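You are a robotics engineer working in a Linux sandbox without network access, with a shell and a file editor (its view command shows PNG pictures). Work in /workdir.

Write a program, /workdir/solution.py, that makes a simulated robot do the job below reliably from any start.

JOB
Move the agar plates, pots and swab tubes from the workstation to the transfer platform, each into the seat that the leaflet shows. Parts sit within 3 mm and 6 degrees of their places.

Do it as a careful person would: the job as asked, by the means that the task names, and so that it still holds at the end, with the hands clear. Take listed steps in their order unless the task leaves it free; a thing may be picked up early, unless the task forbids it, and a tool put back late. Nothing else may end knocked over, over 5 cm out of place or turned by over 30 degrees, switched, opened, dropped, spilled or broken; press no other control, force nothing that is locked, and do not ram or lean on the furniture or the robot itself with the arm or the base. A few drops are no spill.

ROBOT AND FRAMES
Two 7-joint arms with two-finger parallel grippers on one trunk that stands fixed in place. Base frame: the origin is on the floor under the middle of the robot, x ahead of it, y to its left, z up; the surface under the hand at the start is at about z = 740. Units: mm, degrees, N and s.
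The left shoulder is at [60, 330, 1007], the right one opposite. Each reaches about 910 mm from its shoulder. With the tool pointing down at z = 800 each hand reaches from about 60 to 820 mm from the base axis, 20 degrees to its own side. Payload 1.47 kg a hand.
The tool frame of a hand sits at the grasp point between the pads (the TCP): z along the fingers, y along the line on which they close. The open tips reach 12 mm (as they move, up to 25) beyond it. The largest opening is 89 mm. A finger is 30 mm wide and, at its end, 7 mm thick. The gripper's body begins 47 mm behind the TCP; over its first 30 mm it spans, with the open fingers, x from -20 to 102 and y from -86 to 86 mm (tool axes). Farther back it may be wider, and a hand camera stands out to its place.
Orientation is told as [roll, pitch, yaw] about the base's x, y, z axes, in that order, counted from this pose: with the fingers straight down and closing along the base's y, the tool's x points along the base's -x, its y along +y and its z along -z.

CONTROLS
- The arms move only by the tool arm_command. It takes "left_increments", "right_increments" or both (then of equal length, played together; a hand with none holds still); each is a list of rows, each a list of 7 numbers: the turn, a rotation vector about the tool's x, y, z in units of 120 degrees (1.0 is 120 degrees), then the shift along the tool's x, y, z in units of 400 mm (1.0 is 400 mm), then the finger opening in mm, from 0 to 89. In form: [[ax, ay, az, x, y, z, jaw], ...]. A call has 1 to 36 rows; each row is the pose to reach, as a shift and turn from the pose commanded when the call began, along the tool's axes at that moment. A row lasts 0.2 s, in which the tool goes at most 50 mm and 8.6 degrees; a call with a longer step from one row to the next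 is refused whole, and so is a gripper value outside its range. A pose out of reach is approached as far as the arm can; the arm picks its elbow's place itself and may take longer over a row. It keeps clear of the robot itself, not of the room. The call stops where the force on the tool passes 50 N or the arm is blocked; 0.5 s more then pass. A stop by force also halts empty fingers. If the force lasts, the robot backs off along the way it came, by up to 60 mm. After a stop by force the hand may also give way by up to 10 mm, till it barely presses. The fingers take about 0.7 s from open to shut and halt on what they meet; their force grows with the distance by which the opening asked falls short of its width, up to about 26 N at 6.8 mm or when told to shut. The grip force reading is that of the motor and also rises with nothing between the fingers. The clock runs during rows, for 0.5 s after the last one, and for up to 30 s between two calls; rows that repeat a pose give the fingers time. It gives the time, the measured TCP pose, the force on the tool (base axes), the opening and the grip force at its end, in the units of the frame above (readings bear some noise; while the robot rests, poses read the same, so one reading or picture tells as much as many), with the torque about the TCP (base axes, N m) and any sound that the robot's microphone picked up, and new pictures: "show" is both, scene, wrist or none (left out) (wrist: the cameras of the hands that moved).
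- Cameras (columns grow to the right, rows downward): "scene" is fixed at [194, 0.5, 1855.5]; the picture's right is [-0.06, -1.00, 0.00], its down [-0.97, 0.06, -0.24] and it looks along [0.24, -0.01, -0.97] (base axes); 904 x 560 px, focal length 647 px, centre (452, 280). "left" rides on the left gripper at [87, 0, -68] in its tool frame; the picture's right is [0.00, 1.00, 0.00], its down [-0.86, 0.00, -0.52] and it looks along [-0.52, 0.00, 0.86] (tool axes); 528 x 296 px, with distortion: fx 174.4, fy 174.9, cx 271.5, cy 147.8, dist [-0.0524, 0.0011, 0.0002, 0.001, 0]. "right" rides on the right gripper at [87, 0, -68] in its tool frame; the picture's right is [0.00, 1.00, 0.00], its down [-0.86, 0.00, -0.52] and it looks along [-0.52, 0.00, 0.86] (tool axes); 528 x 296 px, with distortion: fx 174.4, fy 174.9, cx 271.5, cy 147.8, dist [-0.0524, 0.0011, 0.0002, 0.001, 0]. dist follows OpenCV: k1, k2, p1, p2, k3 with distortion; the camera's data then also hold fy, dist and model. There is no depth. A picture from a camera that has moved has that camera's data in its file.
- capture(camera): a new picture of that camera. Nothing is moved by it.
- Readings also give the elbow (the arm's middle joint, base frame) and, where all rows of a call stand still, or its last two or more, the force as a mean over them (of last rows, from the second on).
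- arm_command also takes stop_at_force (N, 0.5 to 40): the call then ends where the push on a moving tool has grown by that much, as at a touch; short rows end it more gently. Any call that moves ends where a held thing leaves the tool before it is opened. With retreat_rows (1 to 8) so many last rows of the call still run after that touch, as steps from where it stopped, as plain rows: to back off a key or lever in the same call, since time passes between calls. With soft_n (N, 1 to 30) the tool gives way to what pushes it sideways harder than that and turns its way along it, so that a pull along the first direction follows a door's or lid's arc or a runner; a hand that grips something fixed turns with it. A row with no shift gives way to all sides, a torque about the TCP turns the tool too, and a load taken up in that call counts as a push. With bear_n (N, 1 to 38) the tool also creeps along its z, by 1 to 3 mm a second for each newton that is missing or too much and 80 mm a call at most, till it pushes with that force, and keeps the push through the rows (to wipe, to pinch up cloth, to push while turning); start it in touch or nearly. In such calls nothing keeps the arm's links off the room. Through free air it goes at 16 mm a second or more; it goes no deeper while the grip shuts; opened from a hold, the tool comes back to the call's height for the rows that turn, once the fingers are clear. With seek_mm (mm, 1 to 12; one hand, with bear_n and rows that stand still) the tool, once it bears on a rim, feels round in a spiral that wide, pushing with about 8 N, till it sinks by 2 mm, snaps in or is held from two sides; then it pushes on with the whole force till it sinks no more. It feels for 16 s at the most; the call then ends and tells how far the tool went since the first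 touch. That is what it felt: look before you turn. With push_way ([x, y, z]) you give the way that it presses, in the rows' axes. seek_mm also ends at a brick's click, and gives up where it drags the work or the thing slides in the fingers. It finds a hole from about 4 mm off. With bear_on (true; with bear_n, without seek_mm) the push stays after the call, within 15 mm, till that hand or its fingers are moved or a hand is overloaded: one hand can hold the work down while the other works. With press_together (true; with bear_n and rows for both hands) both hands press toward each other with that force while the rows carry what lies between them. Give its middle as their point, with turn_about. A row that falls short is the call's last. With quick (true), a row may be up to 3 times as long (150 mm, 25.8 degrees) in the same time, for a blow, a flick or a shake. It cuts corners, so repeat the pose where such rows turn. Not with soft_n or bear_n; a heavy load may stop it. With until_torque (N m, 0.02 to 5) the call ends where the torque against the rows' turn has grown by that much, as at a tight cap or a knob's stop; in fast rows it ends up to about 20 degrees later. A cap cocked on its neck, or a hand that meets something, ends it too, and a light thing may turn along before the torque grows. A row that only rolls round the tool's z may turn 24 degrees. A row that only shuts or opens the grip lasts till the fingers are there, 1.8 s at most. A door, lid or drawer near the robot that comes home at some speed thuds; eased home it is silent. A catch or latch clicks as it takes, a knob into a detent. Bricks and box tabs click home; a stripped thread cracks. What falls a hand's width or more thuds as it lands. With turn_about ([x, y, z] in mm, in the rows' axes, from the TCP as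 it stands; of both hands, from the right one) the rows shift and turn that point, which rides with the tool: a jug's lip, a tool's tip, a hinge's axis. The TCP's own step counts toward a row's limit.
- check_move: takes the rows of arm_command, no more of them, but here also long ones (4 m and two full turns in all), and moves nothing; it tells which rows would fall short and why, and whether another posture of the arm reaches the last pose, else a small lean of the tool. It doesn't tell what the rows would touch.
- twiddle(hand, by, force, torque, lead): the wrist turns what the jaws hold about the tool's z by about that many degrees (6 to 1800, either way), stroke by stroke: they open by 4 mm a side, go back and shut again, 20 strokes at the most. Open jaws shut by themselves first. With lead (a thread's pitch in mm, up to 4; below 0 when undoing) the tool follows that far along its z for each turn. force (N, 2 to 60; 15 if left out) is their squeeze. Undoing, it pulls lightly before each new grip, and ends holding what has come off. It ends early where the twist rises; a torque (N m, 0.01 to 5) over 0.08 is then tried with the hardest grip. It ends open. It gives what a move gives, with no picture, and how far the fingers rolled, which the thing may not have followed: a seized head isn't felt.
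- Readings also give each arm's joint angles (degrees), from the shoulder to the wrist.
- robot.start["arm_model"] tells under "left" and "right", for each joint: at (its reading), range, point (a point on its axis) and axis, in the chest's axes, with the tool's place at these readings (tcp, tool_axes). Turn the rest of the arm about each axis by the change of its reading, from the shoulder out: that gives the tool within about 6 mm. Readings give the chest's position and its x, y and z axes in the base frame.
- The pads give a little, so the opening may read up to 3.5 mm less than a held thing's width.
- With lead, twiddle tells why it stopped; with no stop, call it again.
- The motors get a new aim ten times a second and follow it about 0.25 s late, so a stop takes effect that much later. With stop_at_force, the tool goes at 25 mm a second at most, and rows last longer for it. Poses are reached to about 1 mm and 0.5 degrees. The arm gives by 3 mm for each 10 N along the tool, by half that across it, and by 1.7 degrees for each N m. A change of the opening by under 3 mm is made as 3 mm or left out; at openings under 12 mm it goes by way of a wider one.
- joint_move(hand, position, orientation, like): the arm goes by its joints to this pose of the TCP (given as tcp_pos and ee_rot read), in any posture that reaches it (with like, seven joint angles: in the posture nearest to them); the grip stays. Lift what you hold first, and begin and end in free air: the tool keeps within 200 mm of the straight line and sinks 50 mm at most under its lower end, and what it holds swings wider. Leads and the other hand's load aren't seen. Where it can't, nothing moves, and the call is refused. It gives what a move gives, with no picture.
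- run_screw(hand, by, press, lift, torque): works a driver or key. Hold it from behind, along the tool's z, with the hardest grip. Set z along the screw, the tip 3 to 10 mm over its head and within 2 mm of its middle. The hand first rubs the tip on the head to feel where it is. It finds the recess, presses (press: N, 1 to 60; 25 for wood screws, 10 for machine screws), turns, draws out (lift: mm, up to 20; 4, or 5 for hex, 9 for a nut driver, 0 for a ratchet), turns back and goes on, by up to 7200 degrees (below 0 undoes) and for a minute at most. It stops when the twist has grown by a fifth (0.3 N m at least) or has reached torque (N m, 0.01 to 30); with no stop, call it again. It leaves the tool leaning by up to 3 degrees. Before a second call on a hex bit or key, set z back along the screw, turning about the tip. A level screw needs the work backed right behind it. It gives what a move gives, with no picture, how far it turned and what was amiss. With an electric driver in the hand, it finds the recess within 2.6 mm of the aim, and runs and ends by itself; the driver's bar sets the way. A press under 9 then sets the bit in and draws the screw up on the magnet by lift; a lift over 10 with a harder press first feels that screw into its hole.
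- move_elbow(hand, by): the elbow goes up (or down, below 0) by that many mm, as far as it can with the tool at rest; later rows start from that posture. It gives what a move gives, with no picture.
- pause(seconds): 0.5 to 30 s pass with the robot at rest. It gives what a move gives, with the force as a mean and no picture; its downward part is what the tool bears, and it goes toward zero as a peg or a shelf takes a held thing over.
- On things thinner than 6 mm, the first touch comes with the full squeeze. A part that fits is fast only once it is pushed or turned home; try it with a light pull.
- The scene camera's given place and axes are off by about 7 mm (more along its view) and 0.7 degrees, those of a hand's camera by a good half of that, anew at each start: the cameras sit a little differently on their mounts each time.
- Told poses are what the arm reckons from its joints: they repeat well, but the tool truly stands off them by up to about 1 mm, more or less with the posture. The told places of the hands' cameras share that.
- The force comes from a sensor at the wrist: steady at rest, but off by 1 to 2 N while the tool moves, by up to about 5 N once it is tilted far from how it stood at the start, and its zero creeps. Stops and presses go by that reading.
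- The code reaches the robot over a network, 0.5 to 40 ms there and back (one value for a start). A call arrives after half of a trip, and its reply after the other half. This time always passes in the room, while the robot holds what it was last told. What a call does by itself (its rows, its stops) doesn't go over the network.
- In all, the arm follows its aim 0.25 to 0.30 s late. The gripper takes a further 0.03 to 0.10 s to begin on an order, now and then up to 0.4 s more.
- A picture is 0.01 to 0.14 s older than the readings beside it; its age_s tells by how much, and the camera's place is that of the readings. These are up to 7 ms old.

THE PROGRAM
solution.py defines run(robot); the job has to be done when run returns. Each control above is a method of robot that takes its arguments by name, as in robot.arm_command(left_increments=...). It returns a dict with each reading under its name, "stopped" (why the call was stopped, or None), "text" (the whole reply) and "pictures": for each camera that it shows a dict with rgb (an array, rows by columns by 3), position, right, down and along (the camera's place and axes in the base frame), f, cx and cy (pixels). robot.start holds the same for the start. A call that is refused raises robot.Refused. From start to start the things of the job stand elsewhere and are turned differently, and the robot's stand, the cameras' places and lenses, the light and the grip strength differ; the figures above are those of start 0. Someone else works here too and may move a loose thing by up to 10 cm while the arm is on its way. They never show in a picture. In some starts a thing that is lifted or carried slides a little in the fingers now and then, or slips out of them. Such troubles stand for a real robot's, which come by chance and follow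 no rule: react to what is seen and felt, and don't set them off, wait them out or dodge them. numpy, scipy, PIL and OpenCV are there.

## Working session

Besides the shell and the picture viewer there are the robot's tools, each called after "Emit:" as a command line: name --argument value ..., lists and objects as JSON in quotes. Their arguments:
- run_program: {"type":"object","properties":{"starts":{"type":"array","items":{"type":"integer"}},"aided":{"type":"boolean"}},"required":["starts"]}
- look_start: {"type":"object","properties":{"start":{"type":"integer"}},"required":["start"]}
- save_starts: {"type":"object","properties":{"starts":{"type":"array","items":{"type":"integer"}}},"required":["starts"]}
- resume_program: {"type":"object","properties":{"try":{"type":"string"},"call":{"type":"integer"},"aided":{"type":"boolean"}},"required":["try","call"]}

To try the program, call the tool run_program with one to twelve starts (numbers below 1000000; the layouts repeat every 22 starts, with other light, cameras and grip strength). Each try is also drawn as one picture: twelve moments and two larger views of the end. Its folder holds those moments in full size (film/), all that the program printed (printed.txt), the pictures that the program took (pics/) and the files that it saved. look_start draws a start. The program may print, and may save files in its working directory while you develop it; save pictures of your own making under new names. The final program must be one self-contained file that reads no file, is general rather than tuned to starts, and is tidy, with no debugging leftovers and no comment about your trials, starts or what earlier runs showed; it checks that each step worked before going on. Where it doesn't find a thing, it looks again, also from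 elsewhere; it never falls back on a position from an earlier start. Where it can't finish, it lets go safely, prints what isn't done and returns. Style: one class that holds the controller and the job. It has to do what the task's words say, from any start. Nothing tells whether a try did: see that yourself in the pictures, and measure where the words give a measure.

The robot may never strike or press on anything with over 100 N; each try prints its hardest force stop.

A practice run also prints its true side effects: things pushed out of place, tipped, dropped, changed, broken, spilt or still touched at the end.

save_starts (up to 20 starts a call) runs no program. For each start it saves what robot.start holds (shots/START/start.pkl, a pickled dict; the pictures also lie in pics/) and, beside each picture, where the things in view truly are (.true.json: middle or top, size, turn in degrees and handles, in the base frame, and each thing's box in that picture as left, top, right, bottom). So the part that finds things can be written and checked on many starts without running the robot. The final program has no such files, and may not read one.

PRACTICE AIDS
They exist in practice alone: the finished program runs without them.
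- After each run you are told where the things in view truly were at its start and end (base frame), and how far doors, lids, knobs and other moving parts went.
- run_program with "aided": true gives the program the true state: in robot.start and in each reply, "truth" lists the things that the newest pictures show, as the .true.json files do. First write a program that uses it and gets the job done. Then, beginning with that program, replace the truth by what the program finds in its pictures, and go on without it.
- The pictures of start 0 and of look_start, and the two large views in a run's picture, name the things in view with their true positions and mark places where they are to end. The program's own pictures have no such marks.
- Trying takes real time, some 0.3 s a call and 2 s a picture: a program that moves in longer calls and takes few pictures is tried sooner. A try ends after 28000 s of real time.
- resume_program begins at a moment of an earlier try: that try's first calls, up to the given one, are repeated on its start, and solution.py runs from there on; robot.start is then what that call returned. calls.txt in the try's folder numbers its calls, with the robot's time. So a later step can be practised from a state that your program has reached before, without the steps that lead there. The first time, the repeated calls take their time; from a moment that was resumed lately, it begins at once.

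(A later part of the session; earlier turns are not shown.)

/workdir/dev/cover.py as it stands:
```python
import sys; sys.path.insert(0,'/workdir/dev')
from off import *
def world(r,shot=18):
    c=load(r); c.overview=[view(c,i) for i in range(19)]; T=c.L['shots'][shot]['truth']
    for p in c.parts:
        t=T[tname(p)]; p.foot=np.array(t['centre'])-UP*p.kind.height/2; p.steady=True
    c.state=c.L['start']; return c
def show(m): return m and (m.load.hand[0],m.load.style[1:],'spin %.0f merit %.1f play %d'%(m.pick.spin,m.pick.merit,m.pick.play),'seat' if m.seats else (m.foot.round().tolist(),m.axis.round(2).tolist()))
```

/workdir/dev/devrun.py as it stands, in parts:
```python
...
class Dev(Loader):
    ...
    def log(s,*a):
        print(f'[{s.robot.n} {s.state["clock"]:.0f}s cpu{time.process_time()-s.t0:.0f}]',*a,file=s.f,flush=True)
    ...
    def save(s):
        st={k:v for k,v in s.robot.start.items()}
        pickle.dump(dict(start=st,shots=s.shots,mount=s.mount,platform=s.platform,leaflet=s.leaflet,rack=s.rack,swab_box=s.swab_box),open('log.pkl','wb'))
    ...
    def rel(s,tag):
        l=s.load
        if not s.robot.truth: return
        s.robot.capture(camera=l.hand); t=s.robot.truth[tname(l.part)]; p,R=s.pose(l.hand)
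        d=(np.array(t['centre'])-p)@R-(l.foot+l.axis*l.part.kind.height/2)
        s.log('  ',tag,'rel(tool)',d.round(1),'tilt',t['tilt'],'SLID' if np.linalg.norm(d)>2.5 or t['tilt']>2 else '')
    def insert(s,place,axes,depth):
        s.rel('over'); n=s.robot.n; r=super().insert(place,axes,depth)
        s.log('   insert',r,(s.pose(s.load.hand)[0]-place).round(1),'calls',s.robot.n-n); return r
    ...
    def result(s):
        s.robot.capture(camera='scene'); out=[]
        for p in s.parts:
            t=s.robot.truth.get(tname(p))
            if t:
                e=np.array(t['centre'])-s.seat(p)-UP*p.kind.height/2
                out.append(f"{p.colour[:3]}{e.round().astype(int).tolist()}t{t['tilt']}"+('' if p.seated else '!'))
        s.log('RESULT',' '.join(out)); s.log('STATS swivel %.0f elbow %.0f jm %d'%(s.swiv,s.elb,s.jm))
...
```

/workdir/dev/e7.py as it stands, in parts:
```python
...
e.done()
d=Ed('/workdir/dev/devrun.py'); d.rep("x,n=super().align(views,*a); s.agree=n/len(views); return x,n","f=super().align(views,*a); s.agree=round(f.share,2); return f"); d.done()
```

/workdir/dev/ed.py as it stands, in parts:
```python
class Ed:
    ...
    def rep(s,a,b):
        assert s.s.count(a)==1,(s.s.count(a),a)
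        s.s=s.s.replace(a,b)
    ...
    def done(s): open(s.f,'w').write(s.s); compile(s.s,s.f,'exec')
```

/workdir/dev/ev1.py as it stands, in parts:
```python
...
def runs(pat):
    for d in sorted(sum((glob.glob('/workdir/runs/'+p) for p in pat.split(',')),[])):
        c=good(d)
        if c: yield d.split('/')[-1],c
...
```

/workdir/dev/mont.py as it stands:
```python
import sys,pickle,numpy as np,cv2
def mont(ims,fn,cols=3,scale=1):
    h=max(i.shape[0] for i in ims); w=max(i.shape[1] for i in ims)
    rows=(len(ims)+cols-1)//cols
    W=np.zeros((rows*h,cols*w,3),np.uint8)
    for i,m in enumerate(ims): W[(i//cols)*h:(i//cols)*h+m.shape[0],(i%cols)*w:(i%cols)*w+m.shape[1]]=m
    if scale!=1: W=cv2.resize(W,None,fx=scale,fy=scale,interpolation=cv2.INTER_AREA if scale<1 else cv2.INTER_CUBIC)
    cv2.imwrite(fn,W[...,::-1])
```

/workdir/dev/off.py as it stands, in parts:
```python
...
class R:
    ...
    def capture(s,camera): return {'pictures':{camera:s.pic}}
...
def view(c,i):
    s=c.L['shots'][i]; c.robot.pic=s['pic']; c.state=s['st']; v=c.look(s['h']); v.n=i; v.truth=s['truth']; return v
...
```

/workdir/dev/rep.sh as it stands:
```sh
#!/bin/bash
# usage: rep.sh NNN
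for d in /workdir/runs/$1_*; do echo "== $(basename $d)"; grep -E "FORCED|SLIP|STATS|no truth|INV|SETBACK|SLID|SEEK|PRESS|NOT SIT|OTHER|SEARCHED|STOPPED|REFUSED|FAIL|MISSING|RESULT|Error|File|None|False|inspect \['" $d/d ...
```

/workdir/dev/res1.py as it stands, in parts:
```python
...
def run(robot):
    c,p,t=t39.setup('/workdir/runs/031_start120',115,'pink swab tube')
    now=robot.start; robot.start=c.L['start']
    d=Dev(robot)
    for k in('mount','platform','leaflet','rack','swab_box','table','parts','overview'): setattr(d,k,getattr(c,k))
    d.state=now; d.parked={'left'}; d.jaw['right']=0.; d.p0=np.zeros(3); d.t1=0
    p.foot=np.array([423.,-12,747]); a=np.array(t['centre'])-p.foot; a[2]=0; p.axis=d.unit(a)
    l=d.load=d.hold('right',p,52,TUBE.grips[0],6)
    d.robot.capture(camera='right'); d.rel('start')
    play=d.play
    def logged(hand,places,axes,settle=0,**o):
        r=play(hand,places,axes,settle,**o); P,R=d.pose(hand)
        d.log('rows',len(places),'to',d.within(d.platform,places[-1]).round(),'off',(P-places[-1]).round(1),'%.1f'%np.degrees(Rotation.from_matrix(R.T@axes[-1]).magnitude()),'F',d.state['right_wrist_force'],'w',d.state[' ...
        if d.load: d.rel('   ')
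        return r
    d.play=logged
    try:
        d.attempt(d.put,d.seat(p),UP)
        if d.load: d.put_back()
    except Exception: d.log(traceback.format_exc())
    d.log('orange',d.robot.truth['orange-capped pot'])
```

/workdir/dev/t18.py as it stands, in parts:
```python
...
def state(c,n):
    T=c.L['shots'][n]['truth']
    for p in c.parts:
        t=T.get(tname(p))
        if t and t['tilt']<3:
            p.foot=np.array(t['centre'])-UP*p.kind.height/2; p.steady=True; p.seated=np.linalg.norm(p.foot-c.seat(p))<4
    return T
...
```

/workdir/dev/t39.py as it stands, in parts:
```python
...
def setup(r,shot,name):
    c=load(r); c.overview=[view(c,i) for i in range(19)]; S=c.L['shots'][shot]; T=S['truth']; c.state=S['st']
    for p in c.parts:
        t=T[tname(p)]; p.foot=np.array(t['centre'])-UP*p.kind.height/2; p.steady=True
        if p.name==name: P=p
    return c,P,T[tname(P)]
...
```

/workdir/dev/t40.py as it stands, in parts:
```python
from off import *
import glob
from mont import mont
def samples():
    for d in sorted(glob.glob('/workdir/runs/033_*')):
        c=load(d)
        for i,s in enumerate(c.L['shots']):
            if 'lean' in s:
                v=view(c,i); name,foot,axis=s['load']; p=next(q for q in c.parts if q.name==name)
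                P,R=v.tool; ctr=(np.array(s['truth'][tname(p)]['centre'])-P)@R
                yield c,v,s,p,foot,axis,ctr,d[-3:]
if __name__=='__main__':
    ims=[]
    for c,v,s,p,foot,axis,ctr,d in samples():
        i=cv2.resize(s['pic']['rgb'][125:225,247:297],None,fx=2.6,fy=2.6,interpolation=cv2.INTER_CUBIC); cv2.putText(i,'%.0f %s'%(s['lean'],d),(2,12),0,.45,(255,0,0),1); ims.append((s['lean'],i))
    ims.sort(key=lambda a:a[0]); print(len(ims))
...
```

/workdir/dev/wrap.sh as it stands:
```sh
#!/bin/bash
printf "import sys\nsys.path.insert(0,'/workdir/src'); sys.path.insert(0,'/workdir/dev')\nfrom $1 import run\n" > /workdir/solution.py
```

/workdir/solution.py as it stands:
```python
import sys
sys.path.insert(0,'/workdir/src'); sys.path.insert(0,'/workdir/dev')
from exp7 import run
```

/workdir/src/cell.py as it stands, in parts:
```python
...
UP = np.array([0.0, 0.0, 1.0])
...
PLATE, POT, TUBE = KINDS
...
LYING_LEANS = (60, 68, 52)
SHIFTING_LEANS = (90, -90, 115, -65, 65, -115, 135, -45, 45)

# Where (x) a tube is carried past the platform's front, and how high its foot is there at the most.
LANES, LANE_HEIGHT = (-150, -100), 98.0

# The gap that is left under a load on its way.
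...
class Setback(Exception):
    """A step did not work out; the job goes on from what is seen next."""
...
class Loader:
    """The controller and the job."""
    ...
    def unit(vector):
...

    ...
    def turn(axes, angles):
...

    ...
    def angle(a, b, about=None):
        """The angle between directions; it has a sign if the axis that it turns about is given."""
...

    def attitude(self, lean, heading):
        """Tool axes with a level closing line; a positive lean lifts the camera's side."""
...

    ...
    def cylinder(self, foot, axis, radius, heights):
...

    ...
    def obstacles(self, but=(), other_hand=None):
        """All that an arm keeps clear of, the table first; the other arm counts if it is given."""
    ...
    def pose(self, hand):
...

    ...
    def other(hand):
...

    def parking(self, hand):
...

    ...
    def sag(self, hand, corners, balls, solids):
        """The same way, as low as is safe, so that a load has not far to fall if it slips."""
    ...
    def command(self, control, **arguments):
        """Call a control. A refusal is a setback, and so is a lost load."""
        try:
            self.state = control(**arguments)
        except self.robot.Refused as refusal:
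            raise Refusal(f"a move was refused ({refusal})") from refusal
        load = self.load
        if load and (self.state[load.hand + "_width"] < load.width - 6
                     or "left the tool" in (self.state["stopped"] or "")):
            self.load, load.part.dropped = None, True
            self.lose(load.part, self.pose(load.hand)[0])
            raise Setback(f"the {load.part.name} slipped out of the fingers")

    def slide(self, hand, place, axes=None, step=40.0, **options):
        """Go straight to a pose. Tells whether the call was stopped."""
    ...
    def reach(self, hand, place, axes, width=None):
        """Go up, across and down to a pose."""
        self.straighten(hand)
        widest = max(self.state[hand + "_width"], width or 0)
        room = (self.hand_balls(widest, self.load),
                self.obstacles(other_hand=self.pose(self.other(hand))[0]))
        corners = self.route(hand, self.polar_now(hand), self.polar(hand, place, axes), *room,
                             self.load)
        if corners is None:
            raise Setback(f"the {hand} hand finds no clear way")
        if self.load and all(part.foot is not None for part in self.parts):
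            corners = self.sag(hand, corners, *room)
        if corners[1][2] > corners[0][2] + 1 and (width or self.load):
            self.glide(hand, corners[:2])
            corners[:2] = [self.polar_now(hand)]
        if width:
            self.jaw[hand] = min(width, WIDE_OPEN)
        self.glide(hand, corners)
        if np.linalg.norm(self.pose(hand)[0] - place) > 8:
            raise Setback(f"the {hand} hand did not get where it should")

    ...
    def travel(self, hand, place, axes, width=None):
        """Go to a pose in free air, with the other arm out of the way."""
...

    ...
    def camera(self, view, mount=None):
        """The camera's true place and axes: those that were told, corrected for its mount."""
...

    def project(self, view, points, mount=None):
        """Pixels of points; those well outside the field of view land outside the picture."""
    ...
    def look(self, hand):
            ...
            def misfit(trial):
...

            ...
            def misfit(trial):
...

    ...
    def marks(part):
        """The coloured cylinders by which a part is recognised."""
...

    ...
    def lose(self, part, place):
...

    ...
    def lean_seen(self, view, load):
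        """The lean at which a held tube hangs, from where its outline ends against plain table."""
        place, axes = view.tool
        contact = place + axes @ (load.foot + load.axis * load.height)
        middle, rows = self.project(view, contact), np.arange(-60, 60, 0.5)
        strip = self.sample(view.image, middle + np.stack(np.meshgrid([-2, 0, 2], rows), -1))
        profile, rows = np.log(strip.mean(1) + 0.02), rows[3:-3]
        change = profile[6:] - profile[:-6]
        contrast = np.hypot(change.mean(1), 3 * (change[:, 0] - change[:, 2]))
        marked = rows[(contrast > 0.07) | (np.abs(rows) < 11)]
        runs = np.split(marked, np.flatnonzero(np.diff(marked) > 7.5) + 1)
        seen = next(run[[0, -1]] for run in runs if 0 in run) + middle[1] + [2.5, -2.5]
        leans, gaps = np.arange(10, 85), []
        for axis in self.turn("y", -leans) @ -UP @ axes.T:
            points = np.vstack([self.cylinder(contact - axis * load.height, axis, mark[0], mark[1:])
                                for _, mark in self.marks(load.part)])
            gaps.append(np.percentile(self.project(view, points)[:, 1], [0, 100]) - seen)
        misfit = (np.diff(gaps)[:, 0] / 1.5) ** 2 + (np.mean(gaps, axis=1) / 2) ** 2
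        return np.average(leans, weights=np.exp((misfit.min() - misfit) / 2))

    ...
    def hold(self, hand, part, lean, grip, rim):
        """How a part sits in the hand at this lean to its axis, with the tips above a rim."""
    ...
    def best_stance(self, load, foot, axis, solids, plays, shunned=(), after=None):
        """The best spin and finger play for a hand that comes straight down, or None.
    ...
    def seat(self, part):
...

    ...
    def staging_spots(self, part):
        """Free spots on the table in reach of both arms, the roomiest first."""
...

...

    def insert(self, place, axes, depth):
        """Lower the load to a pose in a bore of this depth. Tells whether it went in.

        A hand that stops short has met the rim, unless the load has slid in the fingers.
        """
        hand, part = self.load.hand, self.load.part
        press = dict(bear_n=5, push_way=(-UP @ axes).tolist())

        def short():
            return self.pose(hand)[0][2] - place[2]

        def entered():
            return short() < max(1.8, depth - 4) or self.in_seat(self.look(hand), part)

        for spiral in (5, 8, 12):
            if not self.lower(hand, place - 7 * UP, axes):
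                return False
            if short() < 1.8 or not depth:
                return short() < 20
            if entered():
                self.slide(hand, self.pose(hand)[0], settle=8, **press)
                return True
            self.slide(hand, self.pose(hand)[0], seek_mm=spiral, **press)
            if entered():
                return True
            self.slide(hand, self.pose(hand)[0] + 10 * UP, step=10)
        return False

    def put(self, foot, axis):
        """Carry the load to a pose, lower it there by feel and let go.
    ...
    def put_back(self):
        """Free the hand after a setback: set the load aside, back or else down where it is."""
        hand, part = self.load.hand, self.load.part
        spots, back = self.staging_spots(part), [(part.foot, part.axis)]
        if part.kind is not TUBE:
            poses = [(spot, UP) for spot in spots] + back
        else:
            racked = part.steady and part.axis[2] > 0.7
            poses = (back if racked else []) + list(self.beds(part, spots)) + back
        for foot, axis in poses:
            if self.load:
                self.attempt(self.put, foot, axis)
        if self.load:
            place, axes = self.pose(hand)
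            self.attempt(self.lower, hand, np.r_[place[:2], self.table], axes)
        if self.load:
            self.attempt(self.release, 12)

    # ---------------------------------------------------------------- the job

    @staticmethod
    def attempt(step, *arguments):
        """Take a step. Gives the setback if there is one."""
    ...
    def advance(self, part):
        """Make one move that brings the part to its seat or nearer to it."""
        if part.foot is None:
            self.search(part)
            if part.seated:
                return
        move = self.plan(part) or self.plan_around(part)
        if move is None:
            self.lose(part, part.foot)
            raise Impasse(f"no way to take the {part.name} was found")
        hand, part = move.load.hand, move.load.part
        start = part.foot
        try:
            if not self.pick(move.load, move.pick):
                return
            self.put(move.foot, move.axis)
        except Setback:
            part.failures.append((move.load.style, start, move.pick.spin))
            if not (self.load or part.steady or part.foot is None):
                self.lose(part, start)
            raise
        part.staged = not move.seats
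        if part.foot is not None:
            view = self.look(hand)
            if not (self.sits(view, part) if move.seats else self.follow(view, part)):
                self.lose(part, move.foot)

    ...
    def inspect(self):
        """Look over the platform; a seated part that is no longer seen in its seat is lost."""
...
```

```bash
cd /workdir; ls -d runs/032*; ls runs/032*/pics | head -40; cut -c1-170 runs/032*/dev.txt | head -50
```

```text
runs/032_start120
843_right.json
843_right.png
844_right.json
844_right.png
847_right.json
847_right.png
849_right.json
849_right.png
851_right.json
851_right.png
853_right.json
853_right.png
856_right.json
856_right.png
858_right.json
858_right.png
860_right.json
860_right.png
863_right.json
863_right.png
865_right.json
865_right.png
867_right.json
867_right.png
870_right.json
870_right.png
872_right.json
872_right.png
874_right.json
874_right.png
876_right.json
876_right.png
878_right.json
878_right.png
880_right.json
880_right.png
883_right.json
883_right.png
885_right.json
885_right.png
[2 1118s cpu0]    start rel(tool) [-0.5  0.1 -1.7] tilt 89 SLID
[3 1122s cpu2] rows 3 to [-161.  272.   65.] off [-0.3  1.2  0.8] 0.2 F [0.0, 0.2, 0.6] w 15.1 [ 55.  43.  -4.  82. -16.  81. -32.] 
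[4 1122s cpu2]        rel(tool) [-0.1 -0.2 -1.1] tilt 82 SLID
[5 1123s cpu2] rows 3 to [-125.  249.   77.] off [ 0.1 -0.4 -0.2] 0.5 F [-0.2, 0.3, 1.4] w 15.1 [ 47.  40.  -6.  85.  -6.  76. -24.] 
[6 1123s cpu2]        rel(tool) [ 9.5 -0.7 10.1] tilt 52 SLID
[7 1124s cpu2] rows 2 to [-101.  232.   85.] off [-0.5 -0.1 -0.5] 0.3 F [-0.1, 0.0, 0.8] w 15.1 [ 43.  37.  -7.  88.  -0.  71. -17.] 
[8 1124s cpu2]        rel(tool) [ 9.7 -1.1 10.3] tilt 47 SLID
[9 1126s cpu2] rows 5 to [-46. 183. 133.] off [-0.1 -0.3  0.8] 0.3 F [-0.1, 0.0, 0.4] w 15.1 [ 40.  25. -13. 101.   7.  55.   5.] 
[10 1126s cpu2]        rel(tool) [ 8.7 -0.9 10.5] tilt 30 SLID
[11 1127s cpu2]    straighten right [ 40.  25. -13. 101.   7.  55.   5.] [ 28.  24.   0. 101.  -0.  54.   9.] t 1.1 [ 0. -1.  0.] LOADED
[12 1128s cpu2] rows 3 to [-15. 149. 169.] off [-0.9  0.8  0.1] 0.2 F [-0.2, 0.0, 1.1] w 15.1 [ 31.  19.  -5. 106.  -4.  47.  29.] 
[13 1128s cpu2]        rel(tool) [ 8.9 -0.8 10.4] tilt 21 SLID
[14 1129s cpu2] rows 1 to [ -6. 137. 177.] off [ 0.2  0.7 -0.9] 0.3 F [-0.2, 0.5, 0.5] w 15.1 [ 32.  18.  -7. 106.  -7.  45.  37.] 
[15 1129s cpu2]        rel(tool) [ 8.7 -0.7 10.5] tilt 17 SLID
[16 1130s cpu2] rows 2 to [ 13. 112. 177.] off [-0.3 -0.1  0.1] 0.2 F [-0.3, -0.2, 0.4] w 15.1 [ 36.  18. -13. 108. -15.  42.  56.] 
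[17 1130s cpu2]        rel(tool) [ 7.5 -0.1  9.9] tilt 11 SLID
[18 1131s cpu2]    straighten right [ 36.  18. -13. 108. -15.  42.  56.] [ 26.  18.  -2. 107. -20.  43.  58.] t 1.0 [ 1.  0. -0.] LOADED
[19 1132s cpu2] rows 2 to [ 30.  86. 195.] off [-0.9  0.2  0.1] 0.3 F [0.0, 0.1, -0.1] w 15.1 [ 30.  18.  -8. 104. -27.  46.  76.] 
[20 1132s cpu2]        rel(tool) [ 8.6 -0.8  9.7] tilt 5 SLID
[21 1133s cpu2] rows 2 to [ 47.  58. 229.] off [ 0.3 -0.   1.7] 0.3 F [0.0, 0.2, 0.5] w 15.1 [ 34.  21. -11.  96. -33.  57.  89.] 
[22 1133s cpu2]        rel(tool) [ 6.8 -0.8  9.6] tilt 2 SLID
[23 1134s cpu2] rows 3 to [ 68.  15. 229.] off [ 0.2 -0.1 -1.3] 0.2 F [-0.1, -0.2, 0.2] w 15.1 [ 36.  32. -17.  82. -36.  72. 104.] 
[24 1134s cpu2]        rel(tool) [ 7.3 -0.1 10.2] tilt 12 SLID
[25 1135s cpu2]    straighten right [ 36.  32. -17.  82. -36.  72. 104.] [ 24.  32.   0.  81. -44.  75. 108.] t 1.0 [ 0.  0. -0.] LOADED
[26 1136s cpu2] rows 4 to [ 87. -31. 186.] off [-0.2 13.1 11.5] 1.3 F [-1.1, 14.9, 15.4] w 15.1 [ 27.  53.  -7.  55. -43.  94. 117.] 
[27 1136s cpu2]        rel(tool) [20.2  0.2 12.8] tilt 42 SLID
[27 1136s cpu2] REACH FAIL right [  6. 637. 926.   0.  52.  84.] [  7. 639. 938.  -2.  53.  82.] [ 27.  53.  -7.  55. -43.  94. 117.] the right hand did not get where it 
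[27 1136s cpu2] SETBACK2 the right hand did not get where it should
[28 1142s cpu6] rows 1 to [ 87. -18. 229.] off [  0.2 -13.1 -10.5] 1.1 F [0.0, 0.3, 0.4] w 15.1 [ 26.  52.  -7.  53. -42.  96. 114.] 
[29 1142s cpu6]        rel(tool) [16.  -0.6 12.3] tilt 35 SLID
[30 1144s cpu6] rows 7 to [ 46.  62. 229.] off [ 0.1 -0.2  0.3] 0.5 F [0.3, -0.2, 0.9] w 15.1 [ 22.  19.   3.  99. -42.  57.  95.] 
[31 1144s cpu6]        rel(tool) [16.5 -1.  12.3] tilt 19 SLID
[32 1145s cpu6] rows 2 to [ 30.  86. 199.] off [ 1.9  0.3 11.3] 1.3 F [-3.5, -1.6, 12.4] w 15.1 [ 19.  16.   6. 107. -40.  45.  84.] 
[33 1145s cpu6]        rel(tool) [18.   0.7 12. ] tilt 17 SLID
[34 1146s cpu6] rows 2 to [ 13. 110. 177.] off [ -3.    1.6 -11.4] 0.9 F [0.1, 0.3, 0.4] w 15.1 [ 14.  16.  10. 113. -32.  35.  66.] 
[35 1146s cpu6]        rel(tool) [50.6 -2.4  5.7] tilt 61 SLID
[36 1148s cpu6] rows 1 to [  4. 121. 177.] off [ 0.9 -1.6 -0. ] 0.5 F [-0.3, -0.4, 0.3] w 15.1 [ 12.  15.  13. 113. -26.  36.  54.] 
[37 1148s cpu6]        rel(tool) [50.9 -2.5  5. ] tilt 58 SLID
[38 1149s cpu6]    straighten right [ 12.  15.  13. 113. -26.  36.  54.] [ 22.  15.   2. 113. -22.  35.  52.] t 1.0 [-0. -0.  0.] LOADED
[39 1150s cpu6] rows 1 to [ -5. 132. 177.] off [ 0.4  0.1 -0.4] 0.3 F [-0.1, -0.1, 0.7] w 15.1 [ 20.  14.   5. 113. -17.  36.  42.] 
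[40 1150s cpu6]        rel(tool) [52.  -0.5  3.8] tilt 59 SLID
[41 1151s cpu7] rows 2 to [-24. 153. 169.] off [-0.3  0.7  0.4] 0.4 F [0.0, 0.4, 0.8] w 15.1 [ 16.  15.  10. 112.  -9.  40.  23.] 
[42 1151s cpu7]        rel(tool) [52.6 -0.3  4.1] tilt 53 SLID
[43 1152s cpu7] rows 3 to [-53. 182. 133.] off [-0.1 -0.9  0.4] 0.4 F [0.2, -0.2, 0.4] w 15.1 [ 17.  20.  13. 109.  -4.  46.   1.] 
[44 1152s cpu7]        rel(tool) [53.3 -0.2  4.2] tilt 45 SLID
[45 1153s cpu7]    straighten right [ 17.  20.  13. 109.  -4.  46.   1.] [ 29.  20.  -0. 109.   2.  45.  -4.] t 1.0 [-0.  0. -0.] LOADED
[46 1155s cpu7] rows 4 to [-95. 217.  97.] off [0.2 0.2 0.9] 0.2 F [0.4, -0.1, 0.6] w 15.1 [ 31.  27.   5. 102.  -4.  56. -22.] 
[47 1155s cpu7]        rel(tool) [53.  -0.5  4.5] tilt 34 SLID
[48 1156s cpu7] rows 3 to [-127.  239.   89.] off [ 0.9 -0.4  0.1] 0.5 F [-0.1, -1.1, 2.9] w 15.1 [ 35.  29.   7.  99. -13.  62. -32.] 
[49 1156s cpu7]        rel(tool) [58.   0.4 -0.4] tilt 35 SLID
```

```bash
cd /workdir; python - <<'EOF'
import cv2,glob,numpy as np
fs=sorted(glob.glob('runs/032*/pics/*.png'))[:12]
ims=[cv2.resize(cv2.imread(f)[125:225,237:307],None,fx=3.5,fy=3.5,interpolation=cv2.INTER_CUBIC) for f in fs]
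cv2.imwrite('v/a.png',np.vstack([np.hstack(ims[:6]),np.hstack(ims[6:12])]))
EOF
```

```text
(no output)
```

View /workdir/v/a.png

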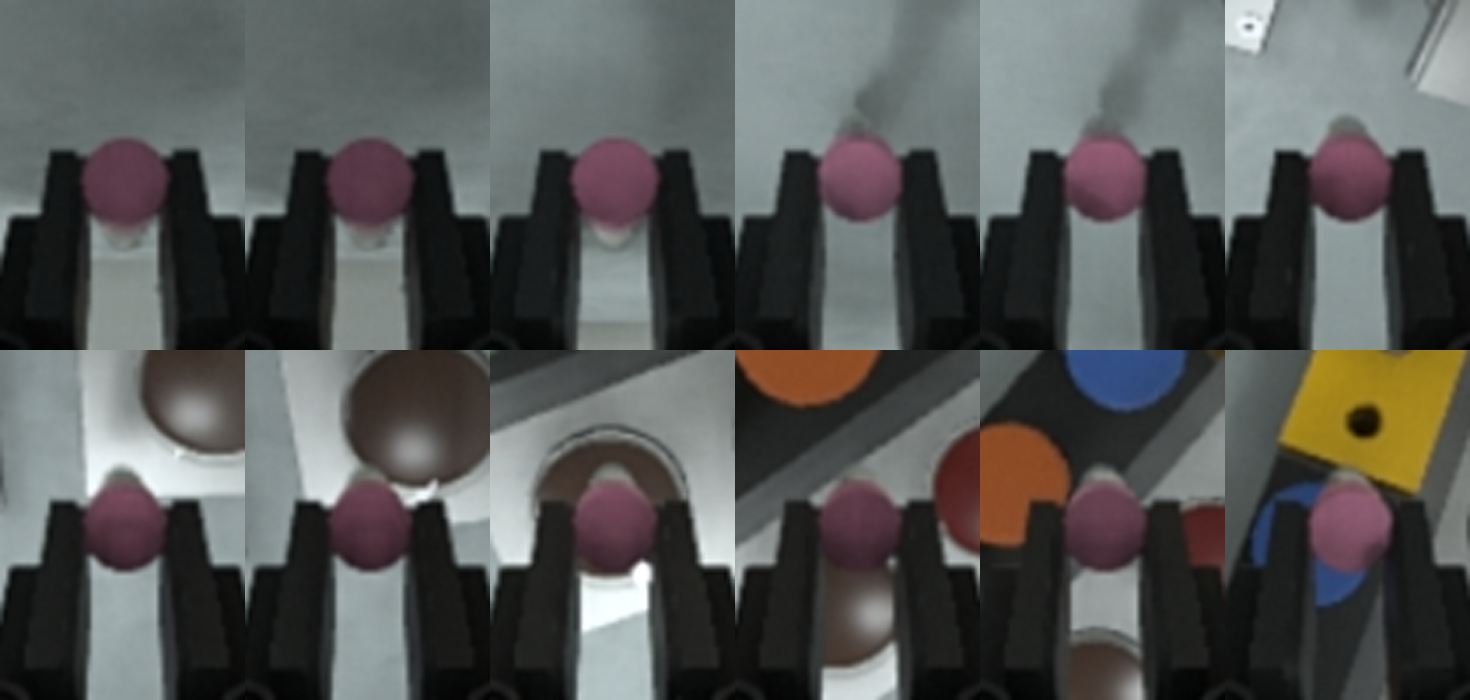

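```bash
cd /workdir/dev; cat > /tmp/e.py <<'EOF'
from ed import Ed
e=Ed()
e.rep('''SHIFTING_LEANS = (90, -90, 115, -65, 65, -115, 135, -45, 45)
''','''SHIFTING_LEANS = (90, -90, 115, -65, 65, -115, 135, -45, 45)

# Between these leans the cap of a held tube hides its foot from the hand's camera.
BLIND_LEANS = (35, 55)
''')
e.rep('''        if self.load and all(part.foot is not None for part in self.parts):
            corners = self.sag(hand, corners, *room)
''','''        upright = self.load and (self.pose(hand)[1] @ self.load.axis)[2] > 0.9
        if upright and all(part.foot is not None for part in self.parts):
            corners = self.sag(hand, corners, *room)
''')
e.rep('''    def insert(self, place, axes, depth):
''','''    def put_stance(self, foot, axis):
        """The best stance for bringing the load to a pose from where the hand is now."""
        hand, part = self.load.hand, self.load.part
        solids = self.obstacles(other_hand=self.parking(self.other(hand)))
        stance = self.best_stance(self.load, foot, axis, solids, (14, 8),
                                  after=self.state[hand + "_joint angles"][6])
        if stance is None:
            raise Setback(f"there is no room to set the {part.name} down")
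        return stance

    def stand_up(self):
        """Hang a tube that lay upright over plain table, and see if it has swung in the fingers."""
        load = self.load
        for spot in self.staging_spots(load.part)[:1]:
            stance = self.put_stance(spot + 50 * UP, UP)
            self.travel(load.hand, stance.place, stance.axes)
            leans = self.angle(-UP, load.axis), self.lean_seen(self.look(load.hand), load)
            if np.ptp(leans) > 6 and not all(np.digitize(leans, BLIND_LEANS) == 1):
                axis = self.turn("y", -leans[1]) @ -UP
                load.foot += load.height * (load.axis - axis)
                load.axis, load.frame = axis, self.attitude(leans[1], 0)

    def insert(self, place, axes, depth):
''')
e.rep('''        load = self.load
        hand, part = load.hand, load.part
        solids = self.obstacles(other_hand=self.parking(self.other(hand)))
        stance = self.best_stance(load, foot + 2 * UP * (abs(axis[2]) < 0.2), axis, solids, (14, 8),
                                  after=self.state[hand + "_joint angles"][6])
        if stance is None:
            raise Setback(f"there is no room to set the {part.name} down")
        in_bore''','''        hand, part = self.load.hand, self.load.part
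        stance = self.put_stance(foot + 2 * UP * (abs(axis[2]) < 0.2), axis)
        in_bore''')
e.rep('''            self.attempt(self.release, 12)

''','''            self.attempt(self.release, 12)
        if part.axis[2] < 0.7:
            self.lose(part, part.foot)

''')
e.rep('''                return
            self.put(move.foot, move.axis)
''','''                return
            if move.seats and part.axis[2] < 0.7:
                self.stand_up()
            self.put(move.foot, move.axis)
''')
e.done()
e=Ed('/workdir/dev/devrun.py')
e.rep('''    def insert(s,place''','''    def lean_seen(s,view,load):
        r=super().lean_seen(view,load); s.log('   LEAN',view.n,'%.0f seen %.1f'%(s.angle(-UP,load.axis),r)); s.rel('hang'); return r
    def insert(s,place''')
e.done()
e=Ed('/workdir/dev/res1.py')
e.rep("    d.play=logged\n","")
e.rep("        d.attempt(d.put,d.seat(p),UP)\n","        d.stand_up(); d.attempt(d.put,d.seat(p),UP); d.result()\n")
e.done()
EOF
PYTHONPATH=. python /tmp/e.py; sed -i 's/FORCED|SLIP/FORCED|LEAN|SLIP/' rep.sh; ./wrap.sh res1; grep -n "def moves" -A12 ../src/cell.py | head -20; cat t39.py | head -30
```

```text
1604:    def moves(self, part, stage):
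1605-        """The moves to consider for a part, best first, each as a hold and the goal's pose."""
1606-        kind, lying, spots = part.kind, part.axis[2] < 0.7, self.staging_spots(part)
1607-        leans = LYING_LEANS if lying else LEANS
1608-        rim = 4 if part.steady and self.support(part.foot) < self.table + FLOOR - 1 else 6
1609-        ready = kind is TUBE or (part.steady and not part.inverted and not lying)
1610-        direct = [(self.hold(self.seater, part, lean, kind.grips[0], 6), self.seat(part), UP)
1611-                  for lean in leans if ready and not stage]
1612-        gentle = sum(lean <= kind.lean or lying for lean in leans)
1613-        yield from direct[:gentle]
1614-        if part.inverted and part.steady and not stage:
1615-            for hand, spot, azimuth in product(HANDS, spots, range(0, 360, 45)):
1616-                yield (self.hold(hand, part, leans[-1], kind.grips[0], rim),
from cover import *
def setup(r,shot,name):
    c=load(r); c.overview=[view(c,i) for i in range(19)]; S=c.L['shots'][shot]; T=S['truth']; c.state=S['st']
    for p in c.parts:
        t=T[tname(p)]; p.foot=np.array(t['centre'])-UP*p.kind.height/2; p.steady=True
        if p.name==name: P=p
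    return c,P,T[tname(P)]
if __name__=='__main__':
    c,p,t=setup('/workdir/runs/031_start120',115,'pink swab tube'); print(t)
    print([ (q.name,c.within(c.platform,q.foot).round()) for q in c.parts])
    p.foot=np.array([423.,-12,747]); p.axis=c.unit(np.array(t['centre'])-p.foot); p.axis[2]=0; p.axis=c.unit(p.axis)
    m=c.plan(p); print(show(m)); l=c.load=m.load; h='right'
    so=c.obstacles(other_hand=c.parking('left')); balls=c.hand_balls(l.width,l)
    st=c.best_stance(l,c.seat(p),UP,so,(14,8),after=m.pick.roll)
    cs=c.route(h,c.polar(h,m.pick.place+36*UP,m.pick.axes),c.polar(h,st.place+(p.kind.depth+24)*UP,st.axes),balls,so,l)
    print(np.round(cs))
    sg=c.sag(h,cs,balls,so); pl,ax=c.sweep(h,sg); arm=c.posture(h,pl,ax)
    for i in range(len(pl)):
        print(i,c.within(c.platform,pl[i]).round(),c.within(c.platform,pl[i]+ax[i]@l.foot).round(),c.polar(h,pl[i],ax[i])[3:].round(),'%.0f'%c.clearance(h,pl[[i]],ax[[i]],balls,so),arm.joints[i].round())
```

Emit:
resume_program --try "031_start120" --call 783 --aided true

```text
start 120: the program ran to its end; ended at 1244 s after 74 calls; force stops 0; side effects: none; picture: runs/034_start120/film.png
truly, at the start (base frame, mm): brown agar plate middle [413.0, -154.0, 748.0], turned 113.0 degrees; red agar plate middle [648.0, 335.0, 748.0], turned 41.0 degrees; yellow agar plate middle [514.0, 253.0, 751.0], turned -63.0 degrees; purple agar plate middle [464.0, -36.0, 748.0], turned 0.0 degrees; green-capped pot middle [606.0, 158.0, 781.0], turned 130.0 degrees; orange-capped pot middle [751.0, -161.0, 775.0], turned 78.0 degrees; blue-capped pot middle [671.0, 36.0, 781.0], turned -137.0 degrees; pink-capped swab tube middle [779.0, 5.0, 788.0], turned -90.0 degrees; black-capped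 swab tube middle [779.0, 95.0, 788.0], turned -90.0 degrees; green-capped swab tube middle [779.0, 50.0, 788.0], turned -90.0 degrees
truly, at the end (base frame, mm): brown agar plate middle [608.0, -117.0, 800.0], turned 114.0 degrees; red agar plate middle [608.0, -195.0, 800.0], turned -40.0 degrees; yellow agar plate middle [606.0, -274.0, 800.0], turned -170.0 degrees; purple agar plate middle [607.0, -351.0, 800.0], turned -40.0 degrees; green-capped pot middle [694.0, -108.0, 827.0], turned 139.0 degrees; orange-capped pot middle [694.0, -171.0, 827.0], turned 119.0 degrees; blue-capped pot middle [694.0, -234.0, 827.0], turned -155.0 degrees; pink-capped swab tube middle [407.0, 32.0, 747.0], turned 61.0 degrees; black-capped swab tube middle [694.0, -329.0, 834.0], turned -123.0 degrees; green-capped swab tube middle [694.0, -369.0, 834.0], turned -120.0 degrees
```

```bash
cd /workdir; cut -c1-200 runs/034*/dev.txt; cat runs/034*/printed.txt; tail -n 78 runs/034*/calls.txt | cut -c1-170
```

```text
[2 1118s cpu0]    start rel(tool) [-0.5  0.1 -1.7] tilt 89 SLID
[12 1128s cpu0]    straighten right [  18.   22.   12.  110.   37.   64. -125.] [  27.   21.    3.  110.   40.   66. -127.] t 0.9 [-0.  0. -1.] LOADED
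[14 1129s cpu0]    LEAN 0 52 seen 37.8
[15 1129s cpu0]    hang rel(tool) [10.6 -0.   9.4] tilt 24 SLID
[23 1142s cpu3]    straighten right [ 46.  24. -17. 108.  10.  50. -39.] [ 30.  23.   1. 108.  -0.  49. -33.] t 1.1 [-0.  0. -0.] LOADED
[26 1146s cpu3]    straighten right [ 29.  28. -14.  90.   8.  62.  33.] [17. 27.  0. 90.  0. 62. 38.] t 1.0 [-0.  0. -0.] LOADED
[29 1150s cpu3]    straighten right [ 15.  36. -14.  68.   8.  77.  92.] [ 6. 35. -0. 69. -0. 76. 96.] t 1.0 [-0.  0.  1.] LOADED
[34 1155s cpu3]    straighten right [ 28.  48. -14.  56. -32.  92. 110.] [ 23.  48.  -4.  56. -39.  94. 113.] t 0.9 [-1.  0. -0.] LOADED
[36 1156s cpu3]    over rel(tool) [ 8.3 -0.3  8.1] tilt 21 SLID
[38 1158s cpu3]    SEEK
[44 1178s cpu3]    SEEK
[50 1198s cpu3]    SEEK
[53 1216s cpu4]    insert False [-7.6 -6.1 29.4] calls 17
[53 1216s cpu4] SETBACK2 the pink swab tube did not go down where it should
[54 1216s cpu4] RESULT pur[0, 2, 0]t0! yel[-1, 1, 0]t0! red[1, 2, 0]t0! bro[1, 2, 0]t0! blu[0, 1, 0]t0! ora[0, 1, 0]t0! gre[0, 1, 0]t0! gre[-1, 1, 0]t0! bla[1, -2, 1]t4! pin[-5, -16, 33]t20!
[54 1216s cpu4] STATS swivel 17 elbow -74 jm 5
[64 1232s cpu9]    straighten right [ 14.  18.  18. 118.  -8.  46. -10.] [ 32.  17.  -0. 118.  -0.  45. -15.] t 1.1 [-0. -0. -0.] LOADED
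[71 1239s cpu9]    over rel(tool) [11.3  0.   6. ] tilt 70 SLID
[72 1241s cpu9]    insert True [-0.3  0.1 -1.5] calls 1
[74 1244s cpu9] orange {'name': 'orange-capped pot', 'centre': [694.0, -171.0, 827.0], 'size': [42.0, 42.0, 71.0], 'yaw': 119.0, 'tilt': 0, 'foot_top_z': [792.0, 863.0]}
780 1112.2 s capture
781 1114.8 s arm_command
782 1116.3 s arm_command
783 1117.5 s arm_command
784 1118.4 s capture
785 1118.5 s capture
786 1119.6 s arm_command
787 1120.8 s arm_command
788 1121.7 s arm_command
789 1122.5 s arm_command
790 1123.4 s arm_command
791 1124.3 s arm_command
792 1125.0 s arm_command
793 1125.9 s arm_command
794 1127.0 s arm_command
795 1127.9 s joint_move
796 1129.0 s arm_command
797 1129.0 s capture
798 1129.1 s capture
799 1132.9 s arm_command
800 1133.9 s arm_command
801 1134.7 s arm_command
802 1136.2 s arm_command
803 1137.1 s arm_command
804 1138.4 s arm_command
805 1140.9 s arm_command
806 1142.0 s joint_move
807 1143.5 s arm_command
808 1145.3 s arm_command
809 1146.3 s joint_move
810 1147.8 s arm_command
811 1149.2 s arm_command
812 1150.2 s joint_move
813 1151.2 s arm_command
814 1152.1 s arm_command
815 1153.1 s arm_command
816 1154.0 s arm_command
817 1154.9 s joint_move
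818 1156.0 s arm_command
819 1156.0 s capture
820 1158.3 s arm_command
821 1158.3 s capture
822 1175.5 s arm_command
823 1175.5 s capture
824 1176.4 s arm_command
825 1177.2 s arm_command
826 1178.5 s arm_command
827 1178.5 s capture
828 1195.8 s arm_command
829 1195.8 s capture
830 1196.6 s arm_command
831 1197.3 s arm_command
832 1198.5 s arm_command
833 1198.5 s capture
834 1215.7 s arm_command
835 1215.7 s capture
836 1216.5 s arm_command
837 1216.5 s capture
838 1223.3 s arm_command
839 1225.0 s arm_command
840 1226.0 s arm_command
841 1226.7 s arm_command
842 1227.6 s arm_command
843 1228.4 s arm_command
844 1229.1 s arm_command
845 1230.0 s arm_command
846 1231.4 s arm_command
847 1232.5 s joint_move
848 1233.6 s arm_command
849 1234.7 s arm_command
850 1235.7 s arm_command
851 1236.8 s arm_command
852 1237.9 s arm_command
853 1238.8 s arm_command
854 1238.8 s capture
855 1241.1 s arm_command
856 1242.4 s arm_command
857 1243.8 s arm_command
```

```bash
cd /workdir; ls runs/034*/pics | head; python - <<'EOF'
import cv2,glob,numpy as np
fs=sorted(glob.glob('runs/034*/pics/*.png'))
f=[x for x in fs if '797' in x][0]
a=cv2.imread(f); b=cv2.resize(a[125:225,237:307],None,fx=6,fy=6,interpolation=cv2.INTER_CUBIC)
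cv2.imwrite('v/a.png',np.hstack([cv2.resize(a,(1070,600)),b]))
print(a[150:200,270:273].mean(1)[:,::-1].round().astype(int).tolist())
EOF
```

```text
844_right.json
844_right.png
845_right.json
845_right.png
857_right.json
857_right.png
858_right.json
858_right.png
879_right.json
879_right.pngTraceback (most recent call last):
  File "<stdin>", line 3, in <module>
IndexError: list index out of range
```

View /workdir/v/a.png

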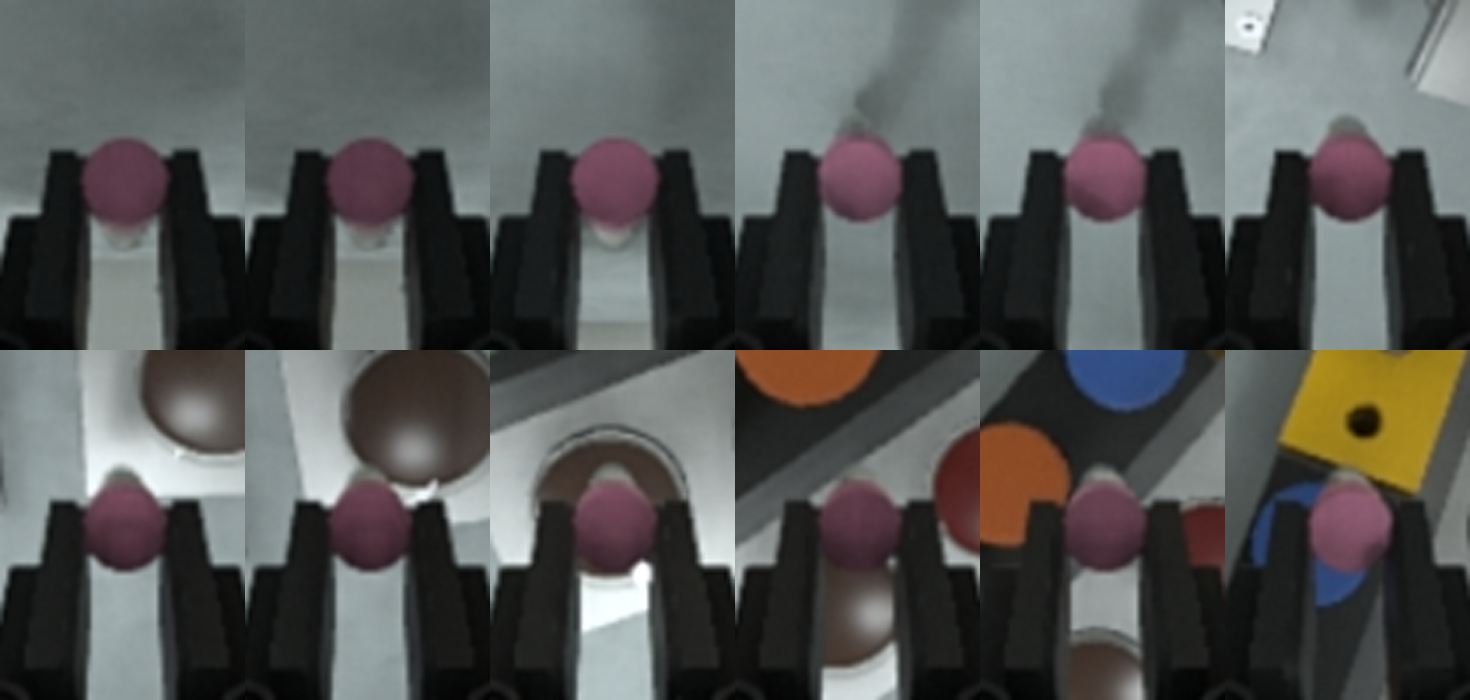

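```bash
cd /workdir; python - <<'EOF'
import cv2,glob,numpy as np
fs=sorted(glob.glob('runs/034*/pics/*.png'))
f=[x for x in fs if '857' in x][0]
a=cv2.imread(f); b=cv2.resize(a[125:225,237:307],None,fx=6,fy=6,interpolation=cv2.INTER_CUBIC)
cv2.imwrite('v/a.png',np.hstack([cv2.resize(a,(1070,600)),b]))
print(a[150:200,270:273].mean(1)[:,::-1].round().astype(int).tolist())
EOF
```

```text
[[139, 151, 151], [140, 152, 152], [141, 153, 153], [141, 152, 152], [135, 146, 145], [122, 133, 130], [143, 153, 146], [166, 173, 167], [186, 194, 189], [202, 210, 205], [208, 212, 210], [212, 204, 207], [186, 156, 170], [181, 133, 154], [188, 129, 156], [190, 127, 155], [184, 121, 149], [171, 107, 135], [168, 106, 133], [168, 105, 132], [168, 105, 133], [168, 105, 132], [166, 103, 131], [167, 104, 131], [165, 103, 130], [163, 101, 128], [161, 100, 125], [158, 98, 124], [157, 98, 123], [152, 94, 118], [146, 90, 114], [142, 88, 110], [140, 86, 109], [137, 85, 107], [136, 84, 106], [133, 82, 103], [128, 81, 101], [118, 78, 95], [110, 85, 97], [125, 119, 124], [153, 160, 161], [151, 164, 164], [148, 161, 161], [147, 160, 160], [147, 159, 160], [147, 160, 160], [148, 161, 161], [148, 163, 162], [149, 162, 162], [148, 161, 162]]
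```

View /workdir/v/a.png

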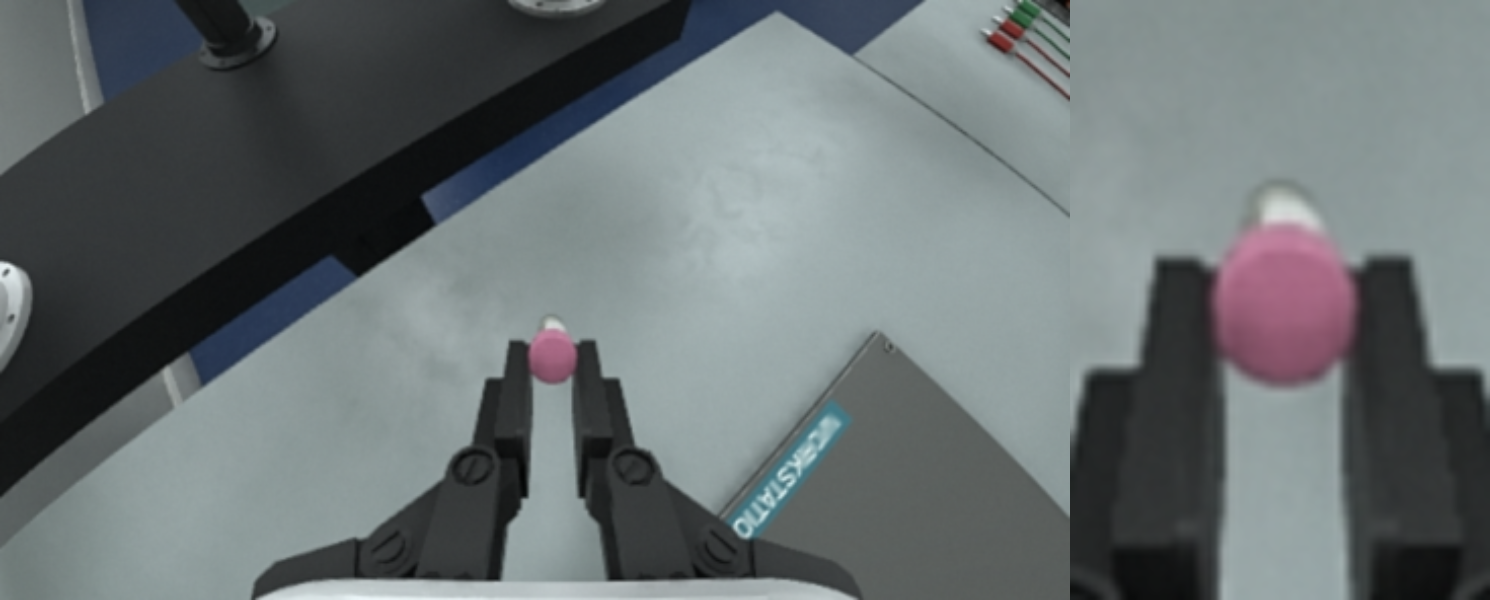

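```bash
cd /workdir/dev; cat > t44.py <<'EOF'
from t40 import *
import json,t39
c,p,t=t39.setup('/workdir/runs/031_start120',115,'pink swab tube')
p.axis=np.array([1.,0,0]); l=c.hold('right',p,52,TUBE.grips[0],6)
j=json.load(open('/workdir/runs/034_start120/pics/857_right.json')); print(j)
contact=l.foot+76*l.axis; print(contact)
for c2,v,s,p2,foot,axis,ctr,d in samples():
    print(d,round(s['lean']),(foot+76*axis).round(1),c2.project(v,v.tool[0]+v.tool[1]@(foot+76*axis)).round(1),((v.camera[0]-v.tool[0])@v.tool[1]).round(1))
    if d!='121' and d!='122': break
v=c.overview[1]; P,R=v.tool; print(c.project(v,P+R@contact),(v.camera[0]-P)@R)
for L in (24,28,32,36,40,44,48,52,56):
    a=R@c.turn('y',-L)@-UP
    print(L,[np.percentile(c.project(v,c.cylinder(P+R@contact-a*76,a,m[0],m[1:]))[:,1],[0,100]).round(1) for _,m in c.marks(p)])
EOF
python t44.py | tail -14
```

```text
122 36 [ 9.8  0.  22.2] [269.6 167.2] [ 86.4   1.3 -77.4]
122 24 [ 8.6  0.  22.2] [269.2 169.6] [ 86.9   1.3 -76.9]
122 24 [ 8.6  0.  22.2] [269.5 168.4] [ 86.2   1.4 -77.4]
123 62 [10.2  0.  22.9] [268.5 176.9] [ 86.7   1.7 -67.2]
[271.80518949 174.80895504] [ 85.40681654  -0.28894632 -67.57761333]
24 [array([161.1, 190.2]), array([151.7, 165. ])]
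28 [array([161.9, 189.5]), array([156.4, 168.7])]
32 [array([162.8, 188.7]), array([161. , 172.4])]
36 [array([163.7, 187.8]), array([165.7, 176.1])]
40 [array([163. , 186.9]), array([169.9, 179.8])]
44 [array([162. , 186.1]), array([173.6, 184.1])]
48 [array([161.2, 187. ]), array([177.3, 188.9])]
52 [array([160.4, 188. ]), array([181. , 193.8])]
56 [array([159.8, 188.8]), array([184.8, 198.8])]
```

```bash
cd /workdir/dev; cat > t44.py <<'EOF'
from t40 import *
import json,t39
c,p,t=t39.setup('/workdir/runs/031_start120',115,'pink swab tube')
p.axis=np.array([1.,0,0]); l=c.hold('right',p,52,TUBE.grips[0],6)
v=c.overview[1]
v.image=cv2.GaussianBlur((cv2.imread('/workdir/runs/034_start120/pics/857_right.png')[...,::-1]/c.white['right']).astype(np.float32),(0,0),.6)
print(c.lean_seen(v,l),c.mount)
print(json.load(open('/workdir/runs/034_start120/pics/857_right.json')))
import inspect
src=inspect.getsource(Loader.lean_seen).replace('        return np.average','        print(middle,seen,runs[0][[0,-1]],len(runs),misfit[10:40].round(1))\n        return np.average')
import textwrap; exec(textwrap.dedent(src)); lean_seen(c,v,l)
EOF
python t44.py | tail -14
```

```text
29.457460347250837 {'right': array([ 0.10513994,  1.53477822, -0.62430199, -0.00069621, -0.0145589 , -0.09260554]), 'left': array([ 6.03821597,  0.03977444, -8.39765068, -0.47389108,  0.03664489,  0.35968532])}
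{'position': [428.3, 13.7, 980.9], 'right': [0.64, 0.7684, 0.003], 'down': [0.7184, -0.597, -0.357], 'along': [-0.2725, 0.2307, -0.9341], 'f': 174.4, 'cx': 271.5, 'cy': 147.8, 'fy': 174.9, 'dist': [-0.0524, 0.0011, 0.0002, 0.001, 0], 'model': 'radial', 'age_s': 0.037}
[271.80518949 174.80895504] [155.80895504 189.30895504] [-21.5  17. ] 1 [49.7 37.7 27.4 18.7 11.6  6.2  2.5  0.4  0.1  1.5  4.7  9.8 16.6 25.2 34.8 38.3 42.1 43.5 43.  42.7 42.4 42.2 42.2 42.3 40.4 36.6 33.1 24.  16.4 10.7]
```

```bash
cd /workdir/dev; cat > res2.py <<'EOF'
from devrun import *
import t39
def run(robot):
    c,p,t=t39.setup('/workdir/runs/031_start120',115,'pink swab tube')
    now=robot.start; robot.start=c.L['start']
    d=Dev(robot)
    for k in('mount','platform','leaflet','rack','swab_box','table','parts','overview'): setattr(d,k,getattr(c,k))
    d.state=now; d.parked={'left'}; d.jaw['right']=0.; d.p0=np.zeros(3); d.t1=0
    p.foot=np.array([423.,-12,747]); a=np.array(t['centre'])-p.foot; a[2]=0; p.axis=d.unit(a)
    l=d.load=d.hold('right',p,52,TUBE.grips[0],6)
    d.stand_up()
    d.log(d.state['right_tcp_pos'],d.state['right_ee_rot'])
    for k in range(3):
        o=robot.capture(camera='right'); d.log({k:v for k,v in o.items() if 'right_' in k},o['pictures']['right']['position'])
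        v=d.look('right'); P,R=v.tool; d.log((v.place-P)@R,d.lean_seen(v,l)); robot.pause(seconds=0.5)
    d.save()
EOF
./wrap.sh res2
```

```text
(no output)
```

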